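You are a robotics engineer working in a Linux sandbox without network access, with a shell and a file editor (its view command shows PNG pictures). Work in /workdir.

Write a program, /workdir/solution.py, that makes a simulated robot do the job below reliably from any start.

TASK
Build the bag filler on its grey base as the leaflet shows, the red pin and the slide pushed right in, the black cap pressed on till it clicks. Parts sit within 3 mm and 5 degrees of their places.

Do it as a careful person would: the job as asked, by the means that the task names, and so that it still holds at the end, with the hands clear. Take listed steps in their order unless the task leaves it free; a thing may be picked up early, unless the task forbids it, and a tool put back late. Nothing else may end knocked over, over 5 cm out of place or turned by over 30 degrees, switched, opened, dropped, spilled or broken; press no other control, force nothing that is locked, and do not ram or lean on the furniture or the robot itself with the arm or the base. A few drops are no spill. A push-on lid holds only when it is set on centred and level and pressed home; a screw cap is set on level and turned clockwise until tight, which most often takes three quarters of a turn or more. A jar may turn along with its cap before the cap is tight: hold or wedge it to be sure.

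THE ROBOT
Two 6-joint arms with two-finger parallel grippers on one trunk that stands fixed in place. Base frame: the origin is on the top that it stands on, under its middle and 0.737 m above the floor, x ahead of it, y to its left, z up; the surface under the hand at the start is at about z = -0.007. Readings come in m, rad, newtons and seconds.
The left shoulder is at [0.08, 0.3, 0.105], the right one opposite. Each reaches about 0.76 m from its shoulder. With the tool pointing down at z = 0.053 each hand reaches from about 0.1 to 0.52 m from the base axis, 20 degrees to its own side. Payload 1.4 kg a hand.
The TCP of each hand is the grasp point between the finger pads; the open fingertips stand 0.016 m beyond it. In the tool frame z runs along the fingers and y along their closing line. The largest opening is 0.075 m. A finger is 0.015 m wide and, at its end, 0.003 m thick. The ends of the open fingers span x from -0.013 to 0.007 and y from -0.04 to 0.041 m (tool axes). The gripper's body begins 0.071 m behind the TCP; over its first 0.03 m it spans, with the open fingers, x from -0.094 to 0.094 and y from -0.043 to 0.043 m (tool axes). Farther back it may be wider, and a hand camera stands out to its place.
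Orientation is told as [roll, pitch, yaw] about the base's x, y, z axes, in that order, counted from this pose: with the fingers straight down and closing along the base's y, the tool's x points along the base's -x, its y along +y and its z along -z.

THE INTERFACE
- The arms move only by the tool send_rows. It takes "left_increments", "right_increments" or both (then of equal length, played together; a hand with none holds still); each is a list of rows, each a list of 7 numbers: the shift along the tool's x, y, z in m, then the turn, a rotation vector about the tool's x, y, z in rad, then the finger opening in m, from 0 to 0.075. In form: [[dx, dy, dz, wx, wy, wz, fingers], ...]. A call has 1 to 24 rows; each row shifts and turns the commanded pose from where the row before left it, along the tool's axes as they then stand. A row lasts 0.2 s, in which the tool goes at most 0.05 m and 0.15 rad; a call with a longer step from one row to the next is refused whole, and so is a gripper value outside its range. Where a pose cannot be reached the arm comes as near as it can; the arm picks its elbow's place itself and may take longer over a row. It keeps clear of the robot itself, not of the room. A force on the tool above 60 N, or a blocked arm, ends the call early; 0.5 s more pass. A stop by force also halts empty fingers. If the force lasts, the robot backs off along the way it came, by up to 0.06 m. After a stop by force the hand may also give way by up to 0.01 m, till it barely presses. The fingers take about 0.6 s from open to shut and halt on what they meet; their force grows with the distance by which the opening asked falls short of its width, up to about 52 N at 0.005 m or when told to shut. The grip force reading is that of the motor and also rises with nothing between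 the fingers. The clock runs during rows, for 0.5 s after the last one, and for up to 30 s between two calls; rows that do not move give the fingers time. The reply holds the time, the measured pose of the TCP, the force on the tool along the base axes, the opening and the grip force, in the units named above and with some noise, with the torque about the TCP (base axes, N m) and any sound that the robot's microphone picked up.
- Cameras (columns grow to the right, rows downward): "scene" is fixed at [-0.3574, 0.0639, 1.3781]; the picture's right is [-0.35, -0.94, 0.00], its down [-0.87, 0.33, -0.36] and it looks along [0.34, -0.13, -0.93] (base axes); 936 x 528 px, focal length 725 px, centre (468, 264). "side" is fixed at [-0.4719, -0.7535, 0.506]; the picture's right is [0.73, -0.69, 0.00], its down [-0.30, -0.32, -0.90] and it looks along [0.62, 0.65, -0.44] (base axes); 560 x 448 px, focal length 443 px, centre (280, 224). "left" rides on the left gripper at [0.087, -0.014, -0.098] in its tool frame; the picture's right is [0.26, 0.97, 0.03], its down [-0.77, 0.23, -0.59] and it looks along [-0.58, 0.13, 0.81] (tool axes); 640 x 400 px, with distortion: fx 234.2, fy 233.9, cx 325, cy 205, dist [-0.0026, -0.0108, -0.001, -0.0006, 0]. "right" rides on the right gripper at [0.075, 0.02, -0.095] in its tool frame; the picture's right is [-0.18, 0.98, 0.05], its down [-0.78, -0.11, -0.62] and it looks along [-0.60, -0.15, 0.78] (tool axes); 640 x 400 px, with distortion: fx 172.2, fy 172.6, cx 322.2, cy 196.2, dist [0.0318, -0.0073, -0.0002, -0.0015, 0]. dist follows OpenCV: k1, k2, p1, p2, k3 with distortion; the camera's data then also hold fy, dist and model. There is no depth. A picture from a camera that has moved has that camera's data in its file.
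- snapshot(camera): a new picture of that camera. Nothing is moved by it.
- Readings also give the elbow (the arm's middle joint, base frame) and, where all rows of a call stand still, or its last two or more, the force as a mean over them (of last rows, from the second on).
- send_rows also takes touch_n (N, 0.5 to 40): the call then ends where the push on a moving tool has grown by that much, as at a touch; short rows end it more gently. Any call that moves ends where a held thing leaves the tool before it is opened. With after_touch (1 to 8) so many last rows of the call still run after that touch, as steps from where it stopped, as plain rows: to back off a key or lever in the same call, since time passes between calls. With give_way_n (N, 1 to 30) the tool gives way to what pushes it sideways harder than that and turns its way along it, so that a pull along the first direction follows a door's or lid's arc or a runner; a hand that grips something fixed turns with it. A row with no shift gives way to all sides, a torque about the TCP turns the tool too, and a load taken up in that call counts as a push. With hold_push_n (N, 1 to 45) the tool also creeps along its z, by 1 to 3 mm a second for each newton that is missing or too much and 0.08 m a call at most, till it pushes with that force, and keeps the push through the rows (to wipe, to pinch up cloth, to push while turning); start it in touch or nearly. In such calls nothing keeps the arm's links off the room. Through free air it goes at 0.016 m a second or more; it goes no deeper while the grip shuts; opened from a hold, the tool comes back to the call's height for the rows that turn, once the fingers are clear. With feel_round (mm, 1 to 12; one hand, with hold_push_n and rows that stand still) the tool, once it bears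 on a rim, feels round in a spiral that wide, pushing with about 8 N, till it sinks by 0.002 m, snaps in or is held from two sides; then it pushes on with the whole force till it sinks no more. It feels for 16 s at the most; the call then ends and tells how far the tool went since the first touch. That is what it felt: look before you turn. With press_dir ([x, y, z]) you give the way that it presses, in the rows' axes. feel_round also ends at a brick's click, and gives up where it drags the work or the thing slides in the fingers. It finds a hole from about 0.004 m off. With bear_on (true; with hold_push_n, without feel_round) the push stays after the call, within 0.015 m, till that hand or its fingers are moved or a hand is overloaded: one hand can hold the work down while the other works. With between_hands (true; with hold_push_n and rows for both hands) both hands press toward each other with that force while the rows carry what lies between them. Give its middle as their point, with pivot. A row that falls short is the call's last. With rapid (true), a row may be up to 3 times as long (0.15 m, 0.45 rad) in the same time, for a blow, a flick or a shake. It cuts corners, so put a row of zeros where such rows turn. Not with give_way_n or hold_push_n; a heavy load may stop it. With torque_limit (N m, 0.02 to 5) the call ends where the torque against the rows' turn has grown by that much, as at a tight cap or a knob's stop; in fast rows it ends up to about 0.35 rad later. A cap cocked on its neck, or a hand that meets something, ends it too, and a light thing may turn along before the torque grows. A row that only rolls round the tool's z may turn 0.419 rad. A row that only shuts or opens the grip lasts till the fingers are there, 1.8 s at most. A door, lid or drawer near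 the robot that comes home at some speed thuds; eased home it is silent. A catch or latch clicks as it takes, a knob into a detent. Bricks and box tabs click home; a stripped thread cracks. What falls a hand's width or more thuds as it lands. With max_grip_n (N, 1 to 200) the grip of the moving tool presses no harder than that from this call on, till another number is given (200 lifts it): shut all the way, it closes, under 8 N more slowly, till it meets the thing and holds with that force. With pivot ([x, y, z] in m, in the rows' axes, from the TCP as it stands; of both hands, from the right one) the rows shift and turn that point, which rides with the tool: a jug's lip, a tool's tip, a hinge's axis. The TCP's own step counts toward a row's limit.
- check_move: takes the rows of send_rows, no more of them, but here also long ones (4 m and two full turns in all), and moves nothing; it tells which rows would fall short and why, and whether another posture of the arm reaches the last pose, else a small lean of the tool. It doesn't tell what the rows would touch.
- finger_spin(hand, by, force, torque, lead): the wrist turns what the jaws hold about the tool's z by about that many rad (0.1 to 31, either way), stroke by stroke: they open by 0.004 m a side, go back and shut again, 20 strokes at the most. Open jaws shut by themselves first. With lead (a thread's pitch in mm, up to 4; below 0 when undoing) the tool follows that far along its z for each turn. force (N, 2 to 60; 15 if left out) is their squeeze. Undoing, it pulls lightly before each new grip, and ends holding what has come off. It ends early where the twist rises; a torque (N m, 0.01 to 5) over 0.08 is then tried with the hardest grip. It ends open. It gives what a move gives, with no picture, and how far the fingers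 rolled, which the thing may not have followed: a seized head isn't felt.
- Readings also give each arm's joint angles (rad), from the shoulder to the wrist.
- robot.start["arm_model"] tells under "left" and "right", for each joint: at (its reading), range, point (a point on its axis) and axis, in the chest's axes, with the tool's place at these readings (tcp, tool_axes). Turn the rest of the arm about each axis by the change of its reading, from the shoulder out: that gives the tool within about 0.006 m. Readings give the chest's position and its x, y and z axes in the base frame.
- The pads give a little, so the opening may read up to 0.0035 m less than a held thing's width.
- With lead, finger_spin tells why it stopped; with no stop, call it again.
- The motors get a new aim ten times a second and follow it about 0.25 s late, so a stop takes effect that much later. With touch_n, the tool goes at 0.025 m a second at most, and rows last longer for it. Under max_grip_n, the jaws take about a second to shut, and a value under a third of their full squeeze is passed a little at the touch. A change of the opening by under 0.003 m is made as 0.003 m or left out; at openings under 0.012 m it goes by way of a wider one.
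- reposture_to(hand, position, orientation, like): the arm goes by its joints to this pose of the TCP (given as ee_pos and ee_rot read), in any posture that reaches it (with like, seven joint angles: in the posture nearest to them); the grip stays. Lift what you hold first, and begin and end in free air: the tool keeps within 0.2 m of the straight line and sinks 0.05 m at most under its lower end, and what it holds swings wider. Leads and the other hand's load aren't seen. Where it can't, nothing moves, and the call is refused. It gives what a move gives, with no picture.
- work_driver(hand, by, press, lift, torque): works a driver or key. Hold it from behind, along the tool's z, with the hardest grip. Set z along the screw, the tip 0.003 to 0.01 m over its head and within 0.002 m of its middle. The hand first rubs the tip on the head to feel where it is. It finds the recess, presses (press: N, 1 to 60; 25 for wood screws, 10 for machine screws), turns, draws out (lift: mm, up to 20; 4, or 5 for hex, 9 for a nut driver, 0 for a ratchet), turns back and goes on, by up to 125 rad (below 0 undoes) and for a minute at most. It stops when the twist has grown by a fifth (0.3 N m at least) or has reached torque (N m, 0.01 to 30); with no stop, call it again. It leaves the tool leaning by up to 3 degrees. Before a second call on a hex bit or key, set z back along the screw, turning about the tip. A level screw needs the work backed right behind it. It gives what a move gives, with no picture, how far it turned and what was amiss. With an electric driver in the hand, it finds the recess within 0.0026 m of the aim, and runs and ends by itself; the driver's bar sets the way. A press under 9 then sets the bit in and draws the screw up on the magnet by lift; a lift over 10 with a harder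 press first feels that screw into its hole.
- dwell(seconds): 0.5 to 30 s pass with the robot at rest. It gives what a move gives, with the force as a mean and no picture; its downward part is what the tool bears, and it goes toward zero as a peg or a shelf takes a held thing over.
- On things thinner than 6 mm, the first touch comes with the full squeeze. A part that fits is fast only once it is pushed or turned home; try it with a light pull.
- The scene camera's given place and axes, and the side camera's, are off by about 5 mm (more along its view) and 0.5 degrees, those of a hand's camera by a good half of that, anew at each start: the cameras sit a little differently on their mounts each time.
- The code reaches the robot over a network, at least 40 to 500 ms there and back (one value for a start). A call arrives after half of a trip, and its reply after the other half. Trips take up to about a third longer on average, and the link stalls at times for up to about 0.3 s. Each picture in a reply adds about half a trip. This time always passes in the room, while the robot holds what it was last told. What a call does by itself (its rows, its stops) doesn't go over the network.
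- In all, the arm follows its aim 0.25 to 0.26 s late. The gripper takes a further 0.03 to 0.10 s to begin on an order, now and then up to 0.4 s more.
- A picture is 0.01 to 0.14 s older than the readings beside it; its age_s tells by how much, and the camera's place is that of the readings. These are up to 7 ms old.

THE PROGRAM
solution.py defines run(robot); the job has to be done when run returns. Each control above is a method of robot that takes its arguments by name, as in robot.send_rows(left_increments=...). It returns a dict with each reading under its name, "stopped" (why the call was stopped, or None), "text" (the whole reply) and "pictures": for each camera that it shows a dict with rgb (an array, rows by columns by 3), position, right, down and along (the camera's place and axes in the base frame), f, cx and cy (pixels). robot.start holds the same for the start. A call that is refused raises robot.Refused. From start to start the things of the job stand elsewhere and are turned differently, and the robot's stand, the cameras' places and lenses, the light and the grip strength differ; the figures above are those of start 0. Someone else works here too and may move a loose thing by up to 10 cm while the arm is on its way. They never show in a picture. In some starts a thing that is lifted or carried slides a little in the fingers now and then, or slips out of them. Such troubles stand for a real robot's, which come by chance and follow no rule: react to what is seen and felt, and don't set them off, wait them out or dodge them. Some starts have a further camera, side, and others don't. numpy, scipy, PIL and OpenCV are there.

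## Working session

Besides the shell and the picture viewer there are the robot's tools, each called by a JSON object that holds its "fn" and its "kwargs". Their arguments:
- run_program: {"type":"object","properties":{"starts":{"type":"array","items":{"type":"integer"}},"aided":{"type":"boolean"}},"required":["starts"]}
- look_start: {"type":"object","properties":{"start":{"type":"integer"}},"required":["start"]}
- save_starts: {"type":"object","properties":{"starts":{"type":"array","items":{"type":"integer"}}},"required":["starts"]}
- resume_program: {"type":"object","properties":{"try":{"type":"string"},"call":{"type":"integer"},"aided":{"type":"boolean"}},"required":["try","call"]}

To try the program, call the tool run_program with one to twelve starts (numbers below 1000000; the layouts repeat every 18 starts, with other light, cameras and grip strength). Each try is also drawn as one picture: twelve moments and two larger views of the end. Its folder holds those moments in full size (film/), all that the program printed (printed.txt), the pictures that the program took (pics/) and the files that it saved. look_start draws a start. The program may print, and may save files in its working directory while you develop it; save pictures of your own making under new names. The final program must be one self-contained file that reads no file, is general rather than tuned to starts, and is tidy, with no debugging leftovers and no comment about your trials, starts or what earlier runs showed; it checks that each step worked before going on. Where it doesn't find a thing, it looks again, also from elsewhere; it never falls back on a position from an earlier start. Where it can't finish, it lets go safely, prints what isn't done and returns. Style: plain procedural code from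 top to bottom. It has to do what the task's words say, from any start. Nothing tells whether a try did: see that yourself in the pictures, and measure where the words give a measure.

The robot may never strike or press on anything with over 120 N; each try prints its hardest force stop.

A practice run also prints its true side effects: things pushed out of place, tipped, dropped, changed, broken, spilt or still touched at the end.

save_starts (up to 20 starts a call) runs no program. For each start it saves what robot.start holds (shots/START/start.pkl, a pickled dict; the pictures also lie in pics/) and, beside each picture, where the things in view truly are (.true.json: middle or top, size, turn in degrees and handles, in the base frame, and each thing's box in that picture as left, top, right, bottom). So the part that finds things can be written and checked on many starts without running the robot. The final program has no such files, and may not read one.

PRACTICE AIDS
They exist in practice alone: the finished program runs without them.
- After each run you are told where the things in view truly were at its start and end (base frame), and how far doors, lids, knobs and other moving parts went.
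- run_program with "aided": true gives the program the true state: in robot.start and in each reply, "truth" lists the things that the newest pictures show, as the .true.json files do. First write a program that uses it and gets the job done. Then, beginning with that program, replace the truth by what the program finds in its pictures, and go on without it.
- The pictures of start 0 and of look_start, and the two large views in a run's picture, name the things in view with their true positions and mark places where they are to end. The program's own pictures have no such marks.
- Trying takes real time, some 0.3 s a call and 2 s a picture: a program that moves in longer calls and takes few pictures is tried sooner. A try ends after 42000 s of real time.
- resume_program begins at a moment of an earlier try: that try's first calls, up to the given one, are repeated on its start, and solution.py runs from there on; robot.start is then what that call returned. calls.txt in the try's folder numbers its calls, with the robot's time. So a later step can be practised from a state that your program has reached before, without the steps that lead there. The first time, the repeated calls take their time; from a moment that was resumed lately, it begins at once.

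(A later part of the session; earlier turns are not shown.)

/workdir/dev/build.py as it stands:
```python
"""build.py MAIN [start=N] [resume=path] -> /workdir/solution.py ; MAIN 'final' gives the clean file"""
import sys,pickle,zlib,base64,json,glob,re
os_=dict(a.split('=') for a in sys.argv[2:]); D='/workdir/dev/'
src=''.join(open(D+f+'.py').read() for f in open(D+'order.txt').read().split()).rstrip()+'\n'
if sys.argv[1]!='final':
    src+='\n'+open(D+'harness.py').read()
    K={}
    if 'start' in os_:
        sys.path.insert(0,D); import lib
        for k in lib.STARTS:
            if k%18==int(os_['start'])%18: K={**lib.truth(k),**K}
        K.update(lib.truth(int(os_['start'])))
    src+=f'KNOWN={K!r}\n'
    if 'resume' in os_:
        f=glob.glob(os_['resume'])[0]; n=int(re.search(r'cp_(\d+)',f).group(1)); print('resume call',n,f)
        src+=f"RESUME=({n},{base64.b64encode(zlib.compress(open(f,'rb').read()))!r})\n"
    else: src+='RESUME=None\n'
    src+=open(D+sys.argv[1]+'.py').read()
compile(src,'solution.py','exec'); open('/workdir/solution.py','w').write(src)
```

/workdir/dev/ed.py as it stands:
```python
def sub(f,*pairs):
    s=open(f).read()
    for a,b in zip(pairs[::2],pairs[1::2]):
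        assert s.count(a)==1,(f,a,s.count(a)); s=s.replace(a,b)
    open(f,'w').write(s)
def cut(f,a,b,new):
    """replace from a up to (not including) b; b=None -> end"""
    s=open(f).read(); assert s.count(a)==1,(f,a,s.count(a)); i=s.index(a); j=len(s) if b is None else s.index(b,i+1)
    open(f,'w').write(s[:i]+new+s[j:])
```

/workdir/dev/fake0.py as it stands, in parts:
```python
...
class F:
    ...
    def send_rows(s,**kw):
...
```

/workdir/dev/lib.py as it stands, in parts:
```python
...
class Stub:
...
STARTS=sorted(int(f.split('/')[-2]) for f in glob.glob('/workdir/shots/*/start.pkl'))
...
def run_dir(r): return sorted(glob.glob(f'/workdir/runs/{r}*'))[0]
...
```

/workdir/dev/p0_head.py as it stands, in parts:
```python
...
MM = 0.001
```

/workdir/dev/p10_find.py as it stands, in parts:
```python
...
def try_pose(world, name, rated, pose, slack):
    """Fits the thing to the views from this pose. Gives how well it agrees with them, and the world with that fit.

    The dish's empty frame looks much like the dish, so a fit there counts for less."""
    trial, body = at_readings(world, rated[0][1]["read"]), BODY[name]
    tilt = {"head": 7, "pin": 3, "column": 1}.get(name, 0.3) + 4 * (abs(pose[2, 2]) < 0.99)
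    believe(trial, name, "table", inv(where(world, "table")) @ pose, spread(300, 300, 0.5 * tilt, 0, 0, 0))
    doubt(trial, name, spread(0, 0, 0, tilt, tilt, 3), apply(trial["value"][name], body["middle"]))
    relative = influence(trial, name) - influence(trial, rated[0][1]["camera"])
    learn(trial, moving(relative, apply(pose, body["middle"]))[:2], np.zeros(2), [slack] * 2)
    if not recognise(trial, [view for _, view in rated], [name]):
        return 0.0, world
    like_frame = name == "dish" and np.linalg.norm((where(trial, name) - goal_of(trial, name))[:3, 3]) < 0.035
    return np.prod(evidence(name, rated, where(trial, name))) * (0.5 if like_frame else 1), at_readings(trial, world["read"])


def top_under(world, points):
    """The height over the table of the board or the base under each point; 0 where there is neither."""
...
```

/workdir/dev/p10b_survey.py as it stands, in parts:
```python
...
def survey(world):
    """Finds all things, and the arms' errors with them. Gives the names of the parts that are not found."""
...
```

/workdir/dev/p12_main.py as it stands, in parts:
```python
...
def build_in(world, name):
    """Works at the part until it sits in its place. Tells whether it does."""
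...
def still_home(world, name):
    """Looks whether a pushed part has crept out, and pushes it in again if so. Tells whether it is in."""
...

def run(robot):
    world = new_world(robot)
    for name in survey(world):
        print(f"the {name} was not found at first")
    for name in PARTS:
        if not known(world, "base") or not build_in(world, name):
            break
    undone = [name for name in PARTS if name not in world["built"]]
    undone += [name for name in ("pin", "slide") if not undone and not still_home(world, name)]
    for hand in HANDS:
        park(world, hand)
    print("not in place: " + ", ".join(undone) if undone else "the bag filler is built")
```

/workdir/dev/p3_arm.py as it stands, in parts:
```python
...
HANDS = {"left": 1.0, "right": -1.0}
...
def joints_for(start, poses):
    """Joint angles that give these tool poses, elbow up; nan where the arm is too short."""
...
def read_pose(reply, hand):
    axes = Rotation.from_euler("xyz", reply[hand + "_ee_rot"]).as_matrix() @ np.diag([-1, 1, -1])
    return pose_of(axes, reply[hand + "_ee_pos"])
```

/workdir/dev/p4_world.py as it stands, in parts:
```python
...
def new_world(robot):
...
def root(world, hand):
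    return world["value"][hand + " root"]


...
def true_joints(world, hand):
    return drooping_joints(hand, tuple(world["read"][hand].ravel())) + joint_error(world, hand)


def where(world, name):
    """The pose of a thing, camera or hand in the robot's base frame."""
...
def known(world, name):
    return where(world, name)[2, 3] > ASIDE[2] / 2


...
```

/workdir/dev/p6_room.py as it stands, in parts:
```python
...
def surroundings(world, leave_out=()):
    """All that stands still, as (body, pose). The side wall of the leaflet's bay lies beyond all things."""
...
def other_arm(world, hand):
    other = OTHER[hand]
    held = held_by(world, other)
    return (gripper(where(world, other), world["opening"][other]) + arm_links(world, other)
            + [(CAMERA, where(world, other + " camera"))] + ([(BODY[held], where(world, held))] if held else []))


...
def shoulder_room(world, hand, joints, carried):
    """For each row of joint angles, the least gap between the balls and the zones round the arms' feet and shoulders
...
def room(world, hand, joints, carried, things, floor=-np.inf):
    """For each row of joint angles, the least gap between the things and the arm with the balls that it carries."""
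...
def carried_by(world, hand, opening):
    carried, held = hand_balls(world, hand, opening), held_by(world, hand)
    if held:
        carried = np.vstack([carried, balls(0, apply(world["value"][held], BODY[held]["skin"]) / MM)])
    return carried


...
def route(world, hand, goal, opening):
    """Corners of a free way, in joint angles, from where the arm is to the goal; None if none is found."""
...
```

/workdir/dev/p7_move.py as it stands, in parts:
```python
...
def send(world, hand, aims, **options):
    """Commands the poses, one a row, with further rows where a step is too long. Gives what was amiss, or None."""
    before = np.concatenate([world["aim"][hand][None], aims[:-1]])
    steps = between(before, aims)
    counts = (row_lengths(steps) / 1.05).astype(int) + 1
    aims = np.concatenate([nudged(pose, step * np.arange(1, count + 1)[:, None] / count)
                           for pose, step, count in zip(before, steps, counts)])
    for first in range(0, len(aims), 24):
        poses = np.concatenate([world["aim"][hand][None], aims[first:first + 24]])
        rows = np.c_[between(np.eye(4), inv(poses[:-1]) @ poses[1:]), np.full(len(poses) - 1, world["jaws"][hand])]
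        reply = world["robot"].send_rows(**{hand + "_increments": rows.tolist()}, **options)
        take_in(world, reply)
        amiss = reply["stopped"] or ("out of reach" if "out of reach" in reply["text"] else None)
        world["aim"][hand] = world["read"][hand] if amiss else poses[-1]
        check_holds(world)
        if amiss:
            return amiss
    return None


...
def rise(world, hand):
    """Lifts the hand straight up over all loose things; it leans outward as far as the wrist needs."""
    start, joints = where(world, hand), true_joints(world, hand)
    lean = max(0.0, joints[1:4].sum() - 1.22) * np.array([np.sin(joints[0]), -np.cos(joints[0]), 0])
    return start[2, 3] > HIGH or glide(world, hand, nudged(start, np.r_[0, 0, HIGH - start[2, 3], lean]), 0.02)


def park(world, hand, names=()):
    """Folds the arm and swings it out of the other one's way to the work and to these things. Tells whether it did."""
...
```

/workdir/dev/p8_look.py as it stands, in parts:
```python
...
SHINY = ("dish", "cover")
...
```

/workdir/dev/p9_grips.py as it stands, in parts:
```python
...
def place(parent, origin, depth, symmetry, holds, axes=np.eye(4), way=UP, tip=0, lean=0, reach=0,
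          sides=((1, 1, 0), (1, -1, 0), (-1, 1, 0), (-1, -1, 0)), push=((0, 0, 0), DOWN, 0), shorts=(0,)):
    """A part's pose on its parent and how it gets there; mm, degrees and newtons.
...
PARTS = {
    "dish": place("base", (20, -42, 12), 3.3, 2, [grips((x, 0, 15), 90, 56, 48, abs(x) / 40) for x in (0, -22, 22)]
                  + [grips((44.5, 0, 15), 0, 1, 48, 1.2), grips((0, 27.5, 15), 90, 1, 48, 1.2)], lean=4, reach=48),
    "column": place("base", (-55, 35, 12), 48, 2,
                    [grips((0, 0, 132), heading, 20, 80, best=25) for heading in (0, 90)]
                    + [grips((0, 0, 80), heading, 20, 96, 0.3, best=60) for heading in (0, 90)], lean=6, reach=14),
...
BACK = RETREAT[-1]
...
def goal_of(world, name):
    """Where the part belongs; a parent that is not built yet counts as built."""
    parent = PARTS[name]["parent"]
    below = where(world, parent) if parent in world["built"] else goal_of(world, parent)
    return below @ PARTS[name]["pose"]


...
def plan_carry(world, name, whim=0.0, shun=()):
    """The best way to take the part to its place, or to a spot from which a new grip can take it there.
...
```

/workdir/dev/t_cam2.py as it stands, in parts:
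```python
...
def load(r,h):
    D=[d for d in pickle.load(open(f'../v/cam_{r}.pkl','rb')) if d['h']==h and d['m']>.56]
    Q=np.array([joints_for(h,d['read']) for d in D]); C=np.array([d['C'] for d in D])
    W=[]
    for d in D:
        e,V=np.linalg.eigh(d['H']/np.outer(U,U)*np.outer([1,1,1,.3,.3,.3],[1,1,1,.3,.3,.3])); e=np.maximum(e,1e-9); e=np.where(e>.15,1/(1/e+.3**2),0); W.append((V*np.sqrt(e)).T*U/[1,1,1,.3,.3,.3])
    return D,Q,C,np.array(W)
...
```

View /workdir/v/a.png

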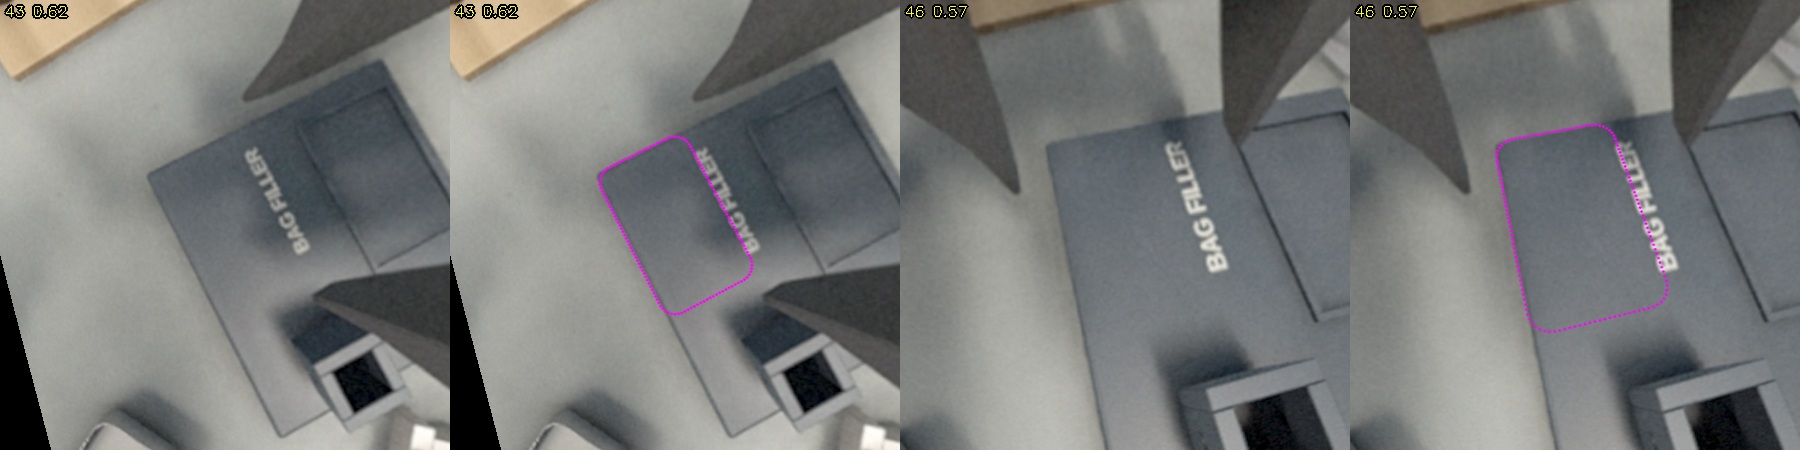

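```bash
cd /workdir/dev; cat > t2.py <<'EOF'
from ed import *
sub('p10_find.py','''    like_frame = name == "dish" and np.linalg.norm((where(trial, name) - goal_of(trial, name))[:3, 3]) < 0.035
''','''    on_base = name in SHINY and top_under(trial, where(trial, name)[None, :3, 3])[0] > 10 * MM
''','(0.5 if like_frame else 1)','(0.5 if on_base else 1)',"The dish's empty frame looks much like the dish, so a fit there counts for less.","The base's own edges and grey may pass for a shiny part, so a fit of one there counts for less.")
cut('p12_main.py','def run(robot):',None,'''def build(world):
    """Does the job. Gives the names of the parts that are not in place."""
    for name in survey(world):
        print(f"the {name} was not found at first")
    for name in PARTS:
        if not known(world, "base") or not build_in(world, name):
            return [name for name in PARTS if name not in world["built"]]
    return [name for name in ("pin", "slide") if not still_home(world, name)]


def run(robot):
    world = new_world(robot)
    undone = build(world)
    for hand in HANDS:
        if not park(world, hand):
            rise(world, hand)
    print("not in place: " + ", ".join(undone) if undone else "the bag filler is built")
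''')
sub('p7_move.py','''        reply = world["robot"].send_rows(**{hand + "_increments": rows.tolist()}, **options)
''','''        try:
            reply = world["robot"].send_rows(**{hand + "_increments": rows.tolist()}, **options)
        except world["robot"].Refused:
            return "refused"
''')
EOF
python3 t2.py; python3 build.py m6
free -m
```

```text
               total        used        free      shared  buff/cache   available
Mem:            3984         343        3316          13         545        3641
Swap:              0           0           0
```

{"fn": "run_program", "kwargs": {"starts": [0,1,2,4,7,12], "aided": true}}

```text
start 0: the program ran to its end; ended at 631 s after 277 calls; force stops 0; side effects: none; picture: runs/023_start0/film.png
truly, at the start (base frame, m): filler base middle [0.242, -0.124, 0.023], turned 76.0 degrees; spill dish middle [0.046, -0.147, 0.003], turned 15.0 degrees; filler column middle [0.049, 0.138, 0.077], turned -128.0 degrees; red locking pin middle [0.223, 0.253, 0.017], turned -96.0 degrees; filler head middle [0.339, 0.193, 0.033], turned 24.0 degrees; bag spout middle [-0.031, -0.45, 0.02], turned -32.0 degrees; portion slide middle [0.215, -0.292, 0.014], turned -145.0 degrees; slide cover middle [0.392, -0.024, 0.004], turned 1.0 degrees; cracker hopper middle [0.276, -0.45, 0.035], turned -26.0 degrees; hopper lid middle [0.335, -0.289, 0.007], turned -90.0 degrees; column cap middle [0.194, 0.131, 0.008], turned 12.0 degrees; filler parts board middle [0.313, 0.173, 0.008], turned -96.0 degrees; filler leaflet middle [0.541, -0.133, 0.126], turned -95.0 degrees; insulating bar middle [0.206, -0.556, -0.001], turned -3.0 degrees; black arm grip middle [0.372, -0.63, 0.001],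 turned -97.0 degrees; jaw cover middle [0.187, -0.627, -0.002], turned -6.0 degrees
truly, at the end (base frame, m): filler base middle [0.242, -0.124, 0.023], turned 76.0 degrees; spill dish middle [0.287, -0.115, 0.015], turned -104.0 degrees; filler column middle [0.194, -0.168, 0.089], turned 76.0 degrees; red locking pin middle [0.2, -0.169, 0.027], turned 64.0 degrees; filler head middle [0.339, 0.195, 0.033], turned 23.0 degrees; bag spout middle [-0.031, -0.45, 0.02], turned -32.0 degrees; portion slide middle [0.215, -0.292, 0.014], turned -145.0 degrees; slide cover middle [0.392, -0.024, 0.004], turned 1.0 degrees; cracker hopper middle [0.276, -0.45, 0.035], turned -26.0 degrees; hopper lid middle [0.335, -0.289, 0.007], turned -90.0 degrees; column cap middle [0.193, 0.135, 0.008], turned 12.0 degrees; insulating bar middle [0.206, -0.556, -0.001], turned -3.0 degrees; filler parts board middle [0.313, 0.175, 0.008], turned -97.0 degrees; jaw cover middle [0.187, -0.627, -0.002], turned -6.0 degrees; brass terminal nut middle [0.184, -0.696, -0.001], turned -44.0 degrees; brass terminal nut middle [0.094, -0.746, -0.001], turned -147.0 degrees
not in place: head, cap, spout, slide, cover, hopper, lid

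start 1: the program ran to its end; ended at 517 s after 248 calls; force stops 0; side effects: none; picture: runs/023_start1/film.png
truly, at the start (base frame, m): filler base middle [0.248, 0.185, 0.021], turned -81.0 degrees; spill dish middle [0.39, 0.224, 0.001], turned -98.0 degrees; filler column middle [0.325, 0.657, 0.075], turned -163.0 degrees; red locking pin middle [0.153, 0.521, 0.015], turned -85.0 degrees; filler head middle [0.255, 0.429, 0.031], turned -120.0 degrees; bag spout middle [0.041, 0.107, 0.018], turned 58.0 degrees; portion slide middle [0.275, -0.023, 0.012], turned 12.0 degrees; slide cover middle [0.381, -0.039, 0.002], turned 176.0 degrees; cracker hopper middle [0.531, -0.109, 0.033], turned 123.0 degrees; hopper lid middle [0.417, 0.073, 0.005], turned -93.0 degrees; column cap middle [0.137, 0.401, 0.006], turned 10.0 degrees; jaw cover middle [0.36, -0.311, -0.004], turned 10.0 degrees; brass terminal nut middle [0.371, -0.362, -0.002], turned -82.0 degrees; insulating bar middle [0.389, -0.219, -0.003], turned 11.0 degrees; filler leaflet middle [0.567, 0.268, 0.124], turned -80.0 degrees; black arm grip middle [0.561, -0.245, 0.0], turned -81.0 degrees
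truly, at the end (base frame, m): filler base middle [0.249, 0.187, 0.021], turned -81.0 degrees; spill dish middle [0.21, 0.159, 0.013], turned -81.0 degrees; filler column middle [0.274, 0.246, 0.087], turned 99.0 degrees; red locking pin middle [0.269, 0.245, 0.025], turned -78.0 degrees; filler head middle [0.254, 0.196, 0.12], turned -81.0 degrees; bag spout middle [0.041, 0.107, 0.018], turned 58.0 degrees; portion slide middle [0.275, -0.023, 0.012], turned 12.0 degrees; slide cover middle [0.381, -0.039, 0.002], turned 176.0 degrees; cracker hopper middle [0.531, -0.109, 0.033], turned 123.0 degrees; hopper lid middle [0.417, 0.073, 0.005], turned -93.0 degrees; column cap middle [0.136, 0.403, 0.006], turned 10.0 degrees; filler parts board middle [0.258, 0.462, 0.006], turned -85.0 degrees; insulating bar middle [0.389, -0.219, -0.003], turned 11.0 degrees; jaw cover middle [0.36, -0.311, -0.004], turned 10.0 degrees; brass terminal nut middle [0.371, -0.362, -0.002], turned -82.0 degrees
not in place: cap, spout, slide, cover, hopper, lid

start 2: the program ran to its end; ended at 937 s after 440 calls; force stops 0; side effects: none; picture: runs/023_start2/film.png
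truly, at the start (base frame, m): filler base middle [0.338, 0.083, 0.026], turned -102.0 degrees; spill dish middle [0.314, -0.229, 0.006], turned 61.0 degrees; filler column middle [0.5, 0.419, 0.088], turned 123.0 degrees; red locking pin middle [0.373, 0.423, 0.02], turned -102.0 degrees; filler head middle [0.38, 0.28, 0.03], turned 171.0 degrees; bag spout middle [0.168, -0.041, 0.023], turned -120.0 degrees; portion slide middle [0.159, -0.163, 0.017], turned -170.0 degrees; slide cover middle [0.459, -0.024, 0.007], turned -105.0 degrees; cracker hopper middle [0.461, -0.285, 0.038], turned -136.0 degrees; hopper lid middle [0.352, -0.077, 0.01], turned -124.0 degrees; column cap middle [0.201, 0.366, 0.003], turned 27.0 degrees; filler parts board middle [0.455, 0.334, 0.011], turned -102.0 degrees; insulating bar middle [0.234, -0.374, 0.002], turned -20.0 degrees; black arm grip middle [0.446, -0.493, 0.004], turned -60.0 degrees; jaw cover middle [0.221, -0.436, 0.001], turned -24.0 degrees; brass terminal nut middle [0.173, -0.485, 0.002], turned -66.0 degrees
truly, at the end (base frame, m): filler base middle [0.265, 0.094, 0.026], turned -101.0 degrees; spill dish middle [0.221, 0.084, 0.018], turned 78.0 degrees; filler column middle [0.31, 0.141, 0.092], turned 79.0 degrees; red locking pin middle [0.305, 0.143, 0.029], turned -105.0 degrees; filler head middle [0.273, 0.101, 0.124], turned -101.0 degrees; bag spout middle [0.219, 0.082, 0.092], turned -60.0 degrees; portion slide middle [0.3, 0.066, 0.145], turned -102.0 degrees; slide cover middle [0.295, 0.065, 0.157], turned -101.0 degrees; cracker hopper middle [0.294, 0.064, 0.194], turned -91.0 degrees; hopper lid middle [0.294, 0.063, 0.243], turned -106.0 degrees; column cap middle [0.309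, 0.14, 0.175], turned -59.0 degrees; insulating bar middle [0.234, -0.374, 0.002], turned -20.0 degrees; jaw cover middle [0.221, -0.436, 0.001], turned -24.0 degrees; brass terminal nut middle [0.173, -0.485, 0.002], turned -66.0 degrees; brass terminal nut middle [0.118, -0.484, 0.002], turned -125.0 degrees; filler parts board middle [0.455, 0.334, 0.011], turned -102.0 degrees
the bag filler is built

start 4: the program ran to its end; ended at 1309 s after 604 calls; force stops 0; side effects: none; picture: runs/023_start4/film.png
truly, at the start (base frame, m): filler base middle [0.343, 0.332, 0.023], turned -95.0 degrees; spill dish middle [0.158, 0.262, 0.003], turned -97.0 degrees; filler column middle [0.338, 0.743, 0.077], turned -55.0 degrees; red locking pin middle [0.286, 0.655, 0.017], turned -91.0 degrees; filler head middle [0.427, 0.531, 0.033], turned 44.0 degrees; bag spout middle [0.176, 0.396, 0.02], turned -47.0 degrees; portion slide middle [0.309, 0.11, 0.014], turned 142.0 degrees; slide cover middle [0.488, 0.355, 0.004], turned 81.0 degrees; cracker hopper middle [0.488, 0.011, 0.035], turned -134.0 degrees; hopper lid middle [0.454, 0.126, 0.007], turned 113.0 degrees; column cap middle [0.083, 0.604, 0.0], turned -71.0 degrees; brass terminal nut middle [0.335, -0.242, -0.001], turned -136.0 degrees; heating element middle [0.426, -0.397, 0.015], turned -74.0 degrees; element board middle [0.426, -0.397, 0.005], turned -74.0 degrees; jaw cover middle [0.365, -0.172, -0.002], turned -8.0 degrees; brass terminal nut middle [0.241, -0.298, -0.001], turned -81.0 degrees
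truly, at the end (base frame, m): filler base middle [0.355, 0.329, 0.023], turned -96.0 degrees; spill dish middle [0.308, 0.321, 0.019], turned -89.0 degrees; filler column middle [0.396, 0.379, 0.089], turned -96.0 degrees; red locking pin middle [0.39, 0.381, 0.026], turned -100.0 degrees; filler head middle [0.363, 0.336, 0.121], turned -96.0 degrees; bag spout middle [0.312, 0.314, 0.089], turned -84.0 degrees; portion slide middle [0.394, 0.304, 0.142], turned -97.0 degrees; slide cover middle [0.387, 0.304, 0.154], turned 84.0 degrees; cracker hopper middle [0.387, 0.303, 0.191], turned -93.0 degrees; hopper lid middle [0.386, 0.302, 0.24], turned 137.0 degrees; column cap middle [0.395, 0.379, 0.172], turned -154.0 degrees; brass terminal nut middle [0.241, -0.298, -0.001], turned -81.0 degrees; insulating bar middle [0.323, -0.092, -0.001], turned 5.0 degrees; brass terminal nut middle [0.335, -0.242, -0.001], turned -136.0 degrees; jaw cover middle [0.365, -0.172, -0.002], turned -8.0 degrees; filler parts board middle [0.384, 0.583, 0.008], turned -91.0 degrees
the bag filler is built

start 7: the program ran to its end; ended at 1300 s after 522 calls; force stops 0; side effects: none; picture: runs/023_start7/film.png
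truly, at the start (base frame, m): filler base middle [0.29, 0.255, 0.029], turned -93.0 degrees; spill dish middle [0.453, 0.231, 0.009], turned -81.0 degrees; filler column middle [0.415, 0.33, 0.083], turned 42.0 degrees; red locking pin middle [0.19, 0.657, 0.023], turned -101.0 degrees; filler head middle [0.365, 0.607, 0.038], turned -8.0 degrees; bag spout middle [0.161, 0.183, 0.026], turned 15.0 degrees; portion slide middle [0.183, -0.08, 0.02], turned -148.0 degrees; slide cover middle [0.12, 0.059, 0.01], turned -25.0 degrees; cracker hopper middle [0.347, -0.118, 0.041], turned -96.0 degrees; hopper lid middle [0.338, 0.086, 0.013], turned -31.0 degrees; column cap middle [0.155, 0.494, 0.014], turned -1.0 degrees; black arm grip middle [0.448, -0.224, 0.007], turned -63.0 degrees; brass terminal nut middle [0.295, -0.327, 0.005], turned -96.0 degrees; jaw cover middle [0.262, -0.267, 0.004], turned -6.0 degrees; insulating bar middle [0.275, -0.207, 0.005], turned -14.0 degrees; heating element middle [0.353, -0.472, 0.021], turned -113.0 degrees
truly, at the end (base frame, m): filler base middle [0.295, 0.256, 0.029], turned -92.0 degrees; spill dish middle [0.251, 0.238, 0.021], turned -93.0 degrees; filler column middle [0.332, 0.309, 0.095], turned 88.0 degrees; red locking pin middle [0.326, 0.31, 0.032], turned -96.0 degrees; filler head middle [0.302, 0.264, 0.128], turned -92.0 degrees; bag spout middle [0.251, 0.238, 0.096], turned 43.0 degrees; portion slide middle [0.335, 0.233, 0.148], turned -92.0 degrees; slide cover middle [0.329, 0.233, 0.16], turned 88.0 degrees; cracker hopper middle [0.328, 0.232, 0.197], turned -54.0 degrees; hopper lid middle [0.329, 0.23, 0.246], turned -19.0 degrees; column cap middle [0.332, 0.308, 0.178], turned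 -108.0 degrees; filler parts board middle [0.272, 0.569, 0.014], turned -102.0 degrees; insulating bar middle [0.275, -0.207, 0.005], turned -14.0 degrees; jaw cover middle [0.262, -0.267, 0.004], turned -6.0 degrees; brass terminal nut middle [0.295, -0.327, 0.005], turned -96.0 degrees
the bag filler is built

start 12: the program ran to its end; ended at 1357 s after 572 calls; force stops 0; side effects: none; picture: runs/023_start12/film.png
truly, at the start (base frame, m): filler base middle [0.31, 0.108, 0.024], turned -83.0 degrees; spill dish middle [0.126, -0.007, 0.004], turned -95.0 degrees; filler column middle [0.436, 0.44, 0.086], turned 95.0 degrees; red locking pin middle [0.268, 0.435, 0.018], turned -91.0 degrees; filler head middle [0.325, 0.379, 0.034], turned -108.0 degrees; bag spout middle [0.321, -0.107, 0.021], turned 75.0 degrees; portion slide middle [0.14, -0.167, 0.015], turned -126.0 degrees; slide cover middle [0.456, 0.108, 0.005], turned 2.0 degrees; cracker hopper middle [0.529, -0.219, 0.036], turned 81.0 degrees; hopper lid middle [0.452, -0.089, 0.008], turned -100.0 degrees; column cap middle [0.176, 0.187, 0.001], turned 59.0 degrees; filler parts board middle [0.366, 0.364, 0.009], turned -91.0 degrees; insulating bar middle [0.297, -0.36, 0.0], turned -5.0 degrees; black arm grip middle [0.435, -0.467, 0.002], turned -36.0 degrees; jaw cover middle [0.255, -0.43, -0.001], turned -15.0 degrees; brass terminal nut middle [0.302, -0.501, 0.0], turned -116.0 degrees
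truly, at the end (base frame, m): filler base middle [0.31, 0.108, 0.024], turned -83.0 degrees; spill dish middle [0.27, 0.084, 0.016], turned -84.0 degrees; filler column middle [0.339, 0.166, 0.09], turned 97.0 degrees; red locking pin middle [0.333, 0.165, 0.028], turned -87.0 degrees; filler head middle [0.316, 0.116, 0.123], turned -83.0 degrees; bag spout middle [0.272, 0.083, 0.091], turned 126.0 degrees; portion slide middle [0.354, 0.091, 0.143], turned -83.0 degrees; slide cover middle [0.347, 0.091, 0.155], turned -84.0 degrees; cracker hopper middle [0.347, 0.089, 0.192], turned 114.0 degrees; hopper lid middle [0.348, 0.088, 0.241], turned -123.0 degrees; column cap middle [0.339, 0.165, 0.173], turned 126.0 degrees; insulating bar middle [0.297, -0.36, 0.0], turned -5.0 degrees; jaw cover middle [0.255, -0.43, -0.001], turned -15.0 degrees; filler parts board middle [0.366, 0.365, 0.009], turned -92.0 degrees; brass terminal nut middle [0.302, -0.501, 0.0], turned -116.0 degrees; black arm grip middle [0.435, -0.467, 0.002], turned -36.0 degrees
the bag filler is built
```

```bash
cd /workdir/runs; tail -n 32 023_start0/log.txt | cut -c1-200; echo; tail -n 42 023_start1/log.txt | cut -c1-200
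```

```text
[236]     send_rows {} right hand out of reach, approached as far as the arm can: row 1 (row 1: the arm would meet the other arm; short by 0.01 m and 0.122 rad)
[239]  see r239 head 80 80 moved [0.0 -0.0 0.0 -0.0 0.0 -0.0] err [-1.3 -1.1 -1.9] yaw 0.9 tilt 0.2/0
[239] head right cost 3.4 spots 0 [30.9 0.0 44.8] [0.6 0.0 -0.8] [0.0 1.0 0.0]
[240]     send_rows {} right hand out of reach, approached as far as the arm can: row 9 (row 9: the arm would meet the other arm; short by 0.005 m and 0.122 rad)
[241]     send_rows {} right hand out of reach, approached as far as the arm can: row 1 (row 1: the arm would meet the other arm; short by 0.004 m and 0.07 rad)
[242]     send_rows {} right hand out of reach, approached as far as the arm can: row 1 (row 1: the arm would meet the other arm; short by 0.004 m and 0.07 rad)
[243]     send_rows {} right hand out of reach, approached as far as the arm can: row 1 (row 1: the arm would meet the other arm; short by 0.006 m and 0.07 rad)
[244]     send_rows {} right hand out of reach, approached as far as the arm can: row 1 (row 1: the arm would meet the other arm; short by 0.007 m and 0.07 rad)
[245]     send_rows {} right hand out of reach, approached as far as the arm can: row 1 (row 1: the arm would meet the other arm; short by 0.007 m and 0.07 rad)
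[248]  see r248 head 80 81 moved [-0.0 -0.0 0.0 0.0 -0.0 -0.0] err [-1.3 -1.1 -1.8] yaw 0.9 tilt 0.2/0
[248] head right cost 4.2 spots 0 [35.7 0.0 40.1] [0.7 0.0 -0.7] [0.0 1.0 0.0]
[251]  see r251 head 72 73 moved [-0.0 -0.0 0.1 -0.0 0.0 -0.0] err [-1.3 -1.1 -1.8] yaw 0.8 tilt 0.2/0
[254]  see r254 head 72 74 moved [-0.1 0.0 0.1 -0.0 0.0 -0.0] err [-1.3 -1.1 -1.7] yaw 0.8 tilt 0.2/0
[255]     send_rows {} right hand out of reach, approached as far as the arm can: row 3 (row 3: the arm would meet the other arm; short by 0.004 m and 0.017 rad)
[261]  see r261 head 79 79 moved [-0.0 -0.0 0.0 -0.0 0.0 -0.0] err [-1.4 -1.2 -1.7] yaw 0.8 tilt 0.2/0
[261] head right cost 3.3 spots 0 [30.9 0.0 44.8] [0.6 0.0 -0.8] [0.0 1.0 0.0]
[262]     send_rows {} right hand out of reach, approached as far as the arm can: row 9 (row 9: the arm would meet the other arm; short by 0.005 m and 0.14 rad)
[263]     send_rows {} right hand out of reach, approached as far as the arm can: row 1 (row 1: the arm would meet the other arm; short by 0.004 m and 0.087 rad)
[264]     send_rows {} right hand out of reach, approached as far as the arm can: row 1 (row 1: the arm would meet the other arm; short by 0.004 m and 0.087 rad)
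[265]     send_rows {} right hand out of reach, approached as far as the arm can: row 1 (row 1: the arm would meet the other arm; short by 0.009 m and 0.087 rad)
[266]     send_rows {} right hand out of reach, approached as far as the arm can: row 1 (row 1: the arm would meet the other arm; short by 0.01 m and 0.087 rad)
[267]     send_rows {} right hand out of reach, approached as far as the arm can: row 1 (row 1: the arm would meet the other arm; short by 0.009 m and 0.087 rad)
[270]  see r270 head 77 78 moved [0.0 -0.0 0.0 -0.0 0.0 -0.0] err [-1.3 -1.2 -1.7] yaw 0.8 tilt 0.2/0
[270] head right cost 3.8 spots 0 [30.9 0.0 44.8] [0.6 0.0 -0.8] [0.0 1.0 0.0]
[271]     send_rows {} right hand out of reach, approached as far as the arm can: row 8 (row 8: the arm would meet the other arm; short by 0.008 m and 0.122 rad)
[272]     send_rows {} right hand out of reach, approached as far as the arm can: row 1 (row 1: the arm would meet the other arm; short by 0.005 m and 0.07 rad)
[273]     send_rows {} right hand out of reach, approached as far as the arm can: row 1 (row 1: the arm would meet the other arm; short by 0.004 m and 0.07 rad)
[274]     send_rows {} right hand out of reach, approached as far as the arm can: row 1 (row 1: the arm would meet the other arm; short by 0.008 m and 0.07 rad)
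[275]     send_rows {} right hand out of reach, approached as far as the arm can: row 1 (row 1: the arm would meet the other arm; short by 0.008 m and 0.07 rad)
[276]     send_rows {} right hand out of reach, approached as far as the arm can: row 1 (row 1: the arm would meet the other arm; short by 0.008 m and 0.07 rad)
[277] == checkpoint end 776s
[277] end 776s 84 pics

[186] head left cost 2.0 spots 0 [25.2 -0.0 64.6] [-0.0 0.4 -0.9] [-1.0 -0.0 0.0]
[190]  see l190 head 78 78 moved [0.0 -0.0 0.1 0.0 0.0 -0.0] err [1.1 2.8 -1.5] yaw 0.9 tilt 0.4/0
[192]  see l192 head 74 75 moved [0.0 -0.0 0.0 0.0 0.0 0.0] err [1.1 2.8 -1.5] yaw 0.9 tilt 0.4/0
[197]  see l197 head 74 74 73 28 moved [0.0 0.4 0.3 0.3 -0.2 0.3] err [1.4 1.9 -0.4] yaw 0.2 tilt 0.6/1
[199]  see l199 head 72 71 72 32 moved [0.2 0.1 -0.0 0.2 -0.1 0.1] err [2.2 0.7 0.5] yaw -0.3 tilt 9.3/9
[203]  see l203 base+++ 69 71 72 moved [0.2 0.3 -0.0 -0.0 0.0 0.0] err [0.5 0.3 -0.3] yaw -0.0 tilt 0.1/0
[205]  see r205 base+++ 60 63 58 moved [0.1 -0.3 0.1 -0.0 -0.0 0.2] err [0.6 -0.0 -0.2] yaw 0.2 tilt 0.1/0
[205]  see r205,l203 head 69/72 72/71 67/72 29/30 moved [-0.5 0.4 0.2 0.3 0.4 0.0] err [0.5 0.0 0.4] yaw 0.2 tilt 0.7/1
[207]  hover [0.8 1.1 56.4 -4.3 4.3 0.2]
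[208]  touch [2.4 3.4 52.7 -2.8 3.5 0.3]
[209]  drag  [-1.1 -0.0 53.1 -3.5 3.9 -0.1]
[210]  erect [-1.1 -1.4 49.5 0.6 -0.3 0.3]
[211]  push  [1.1 0.7 44.1 0.4 -0.2 0.2] [1.3, 0.1, -3.4]
[212]  push  [0.6 -1.2 12.7 -0.3 -0.0 0.1] [3.7, 0.1, -1.3]
[213]  push  [0.9 -0.8 0.7 0.4 -0.4 -0.0] [1.4, -0.4, 2.0]
[214]  relax [0.8 -0.3 1.0 0.4 -0.4 0.1]
[219]  see l218 base+++ 76 75 75 moved [0.3 -1.2 0.0 0.0 0.0 0.1] err [0.8 -1.2 -0.2] yaw 0.3 tilt 0.1/0
[219]  see r219 base+++ 58 56 57 moved [0.1 -0.1 0.0 -0.0 0.0 0.2] err [0.9 -1.3 -0.2] yaw 0.5 tilt 0.1/0
[219]  see l218,r219 head 75/66 76/67 49/64 moved [0.7 0.3 0.1 1.0 0.0 -0.3] err [0.6 -0.6 0.3] yaw -0.1 tilt 0.8/1
[219] let go True [-0.3 0.1 0.8 0.4 0.5 -0.3] 0.18458151013884413
[219] let go True [-0.3 0.1 0.8 0.4 0.5 -0.3] 0.18458151013884413
[219] == checkpoint cap 695s
[222]  see l222 cap 79 81 moved [-0.2 0.3 -0.1 0.0 0.1 0.0] err [0.8 -0.2 -0.9] yaw -10.0 tilt 0.1/0
[222] cap left cost 3.2 spots 0 [4.9 0.0 22.0] [0.4 0.0 -0.9] [0.0 1.0 0.0]
[226]  see l226 cap 79 79 moved [-0.0 0.1 -0.0 -0.0 -0.0 -0.0] err [0.8 -0.2 -1.0] yaw 20.0 tilt 0.1/0
[226] cap left cost 2.8 spots 0 [4.9 -0.0 19.0] [-0.4 -0.0 -0.9] [0.0 -1.0 0.0]
[229]  see l229 cap 82 82 moved [0.0 0.0 -0.0 -0.0 0.1 0.0] err [0.8 -0.1 -1.0] yaw 20.0 tilt 0.1/0
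[229] cap left cost 2.8 spots 0 [4.9 0.0 19.0] [0.4 0.0 -0.9] [0.0 1.0 0.0]
[232]  see l232 cap 74 73 moved [0.1 0.1 0.0 0.0 -0.0 -0.0] err [0.8 -0.0 -1.0] yaw 20.0 tilt 0.1/0
[232] cap left cost 2.6 spots 0 [4.9 -0.0 22.0] [-0.4 -0.0 -0.9] [0.0 -1.0 0.0]
[235]  see l235 cap 75 75 moved [-0.0 0.1 -0.0 0.0 -0.1 -0.0] err [0.8 0.0 -1.0] yaw 20.0 tilt 0.1/0
[235] cap left cost 3.0 spots 0 [4.9 -0.0 22.0] [-0.4 -0.0 -0.9] [0.0 -1.0 0.0]
[238]  see l238 cap 75 74 moved [0.1 0.0 -0.0 -0.0 0.0 0.0] err [0.9 0.1 -1.0] yaw 20.1 tilt 0.0/0
[238] cap left cost 2.8 spots 0 [4.9 0.0 19.0] [0.4 0.0 -0.9] [0.0 1.0 0.0]
[241]  see l241 cap 70 71 moved [0.0 0.0 -0.0 -0.0 0.0 0.0] err [0.9 0.1 -1.0] yaw 20.1 tilt 0.1/0
[241] cap left cost 2.9 spots 0 [4.9 0.0 19.0] [0.4 0.0 -0.9] [0.0 1.0 0.0]
[244]  see l244 cap 66 66 moved [0.0 0.0 0.0 -0.0 -0.0 -0.0] err [0.9 0.1 -1.0] yaw 20.1 tilt 0.1/0
[244] cap left cost 4.9 spots 0 [4.9 0.0 19.0] [0.4 0.0 -0.9] [0.0 1.0 0.0]
[247]  see l247 cap 72 73 moved [-0.0 0.1 -0.0 0.0 0.0 0.0] err [0.9 0.2 -1.1] yaw 20.1 tilt 0.1/0
[247] cap left cost 4.7 spots 0 [4.9 0.0 19.0] [0.4 0.0 -0.9] [0.0 1.0 0.0]
[248] == checkpoint end 742s
[248] end 742s 91 pics
```

```bash
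cd /workdir/dev; cat >> lib.py <<'EOF'
def load_cp(r,label):
    w=pickle.load(open(glob.glob(f'{run_dir(r)}/cp_*{label}.pkl')[0],'rb')); s=int(run_dir(r).split('start')[-1])
    w['robot']=Stub(s if s in STARTS else [k for k in STARTS if k%18==s%18][0]); return w
def reads_at(r,n):
    L=pickle.load(open(run_dir(r)+'/log.pkl','rb')); rep=[l[3] for l in L if l[0]<=n and l[1]=='send_rows'][-1]; return {h:read_pose(rep,h) for h in HANDS},rep
def log(*a): print(*a)
EOF
cat > t.py <<'EOF'
from lib import *
w=load_cp('023_start1/','end') if 0 else load_cp('023_start1','end'); print(run_dir('023_start1'))
p=plan_carry(w,'cap'); h=p['hand']; T=where(w,'cap')@p['twist']@p['grip']['pose']@BACK; q=joints_for(root(w,h),T); print(p['cost'],q,[true_joints(w,h) for h in HANDS],w['doubtful'])
for r in (.04,.015,0):
    g=(q-r*np.eye(6)[1])[None]
    for op in (.075,p['grip']['opening']):
        c=carried_by(w,h,op); print(r,op,room(w,h,g,c,surroundings(w)+other_arm(w,h))*1e3,shoulder_room(w,h,g,c)*1e3)
    print(route(w,h,g[0],p['grip']['opening']))
w=load_cp('023_start0','end')
for n in (240,241,255,262,263,271):
    w['read'],rep=reads_at('023_start0',n); q=true_joints(w,'right'); c=carried_by(w,'right',.05)
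    print(n,q,true_joints(w,'left'),[round(room(w,'right',q[None],c,[t])[0]*1e3) for t in other_arm(w,'right')])
EOF
export OMP_NUM_THREADS=1 OPENBLAS_NUM_THREADS=1; python3 t.py; grep -h -o -E "(would meet|stopped|blocked|joint)[^;)]*" ../runs/023*/log.txt | sort | uniq -c; ls ../runs/023_start0/film
```

```text
/workdir/runs/023_start1
2.834631404063102 [ 0.56 -0.64  0.94  1.27  0.42 -1.53] [array([ 1.48, -0.59,  0.2 ,  1.39,  0.01, -0.  ]), array([ 0.61, -0.6 ,  0.2 ,  1.38, -0.  , -0.  ])] set()
0.04 0.075 [-14.26] [-14.26]
0.04 0.041 [2.53] [2.53]
[[ 1.48 -0.59  0.2   1.39  0.01 -0.  ]
 [ 0.56 -0.68  0.94  1.27  0.42 -1.53]]
0.015 0.075 [-14.26] [-14.26]
0.015 0.041 [2.53] [2.53]
[[ 1.48 -0.59  0.2   1.39  0.01 -0.  ]
 [ 0.56 -0.66  0.94  1.27  0.42 -1.53]]
0 0.075 [-14.26] [-14.26]
0 0.041 [2.53] [2.53]
[[ 1.48 -0.59  0.2   1.39  0.01 -0.  ]
 [ 0.56 -0.64  0.94  1.27  0.42 -1.53]]
240 [ 1.26  0.62 -0.41  0.81 -0.45  0.85] [-0.   -0.6   0.2   1.38  0.    0.01] [10, 50, 22, 50, 50, 50, 41, 50]
241 [ 1.26  0.62 -0.41  0.81 -0.45  0.85] [-0.   -0.6   0.2   1.38  0.    0.01] [10, 50, 22, 50, 50, 50, 41, 50]
255 [ 1.28  0.7  -0.28  0.53 -0.59  0.69] [-0.   -0.6   0.2   1.38  0.    0.01] [11, 47, 23, 47, 47, 47, 47, 47]
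262 [ 1.25  0.62 -0.42  0.82 -0.43  0.88] [-0.   -0.6   0.2   1.38  0.    0.01] [12, 50, 24, 50, 50, 50, 38, 50]
263 [ 1.25  0.62 -0.42  0.82 -0.43  0.87] [-0.   -0.6   0.2   1.38  0.    0.01] [13, 50, 24, 50, 50, 50, 37, 50]
271 [ 1.24  0.64 -0.46  0.86 -0.42  0.85] [-0.   -0.6   0.2   1.38  0.    0.01] [10, 50, 21, 50, 50, 50, 42, 50]
      1 joint 4 at its end (1 is at the shoulder
      1 joint 6 at its end (1 is at the shoulder
     49 would meet the other arm
00_0s.png
01_18s.png
02_51s.png
03_102s.png
04_147s.png
05_185s.png
06_250s.png
07_317s.png
08_446s.png
09_518s.png
10_598s.png
11_631s.png
```

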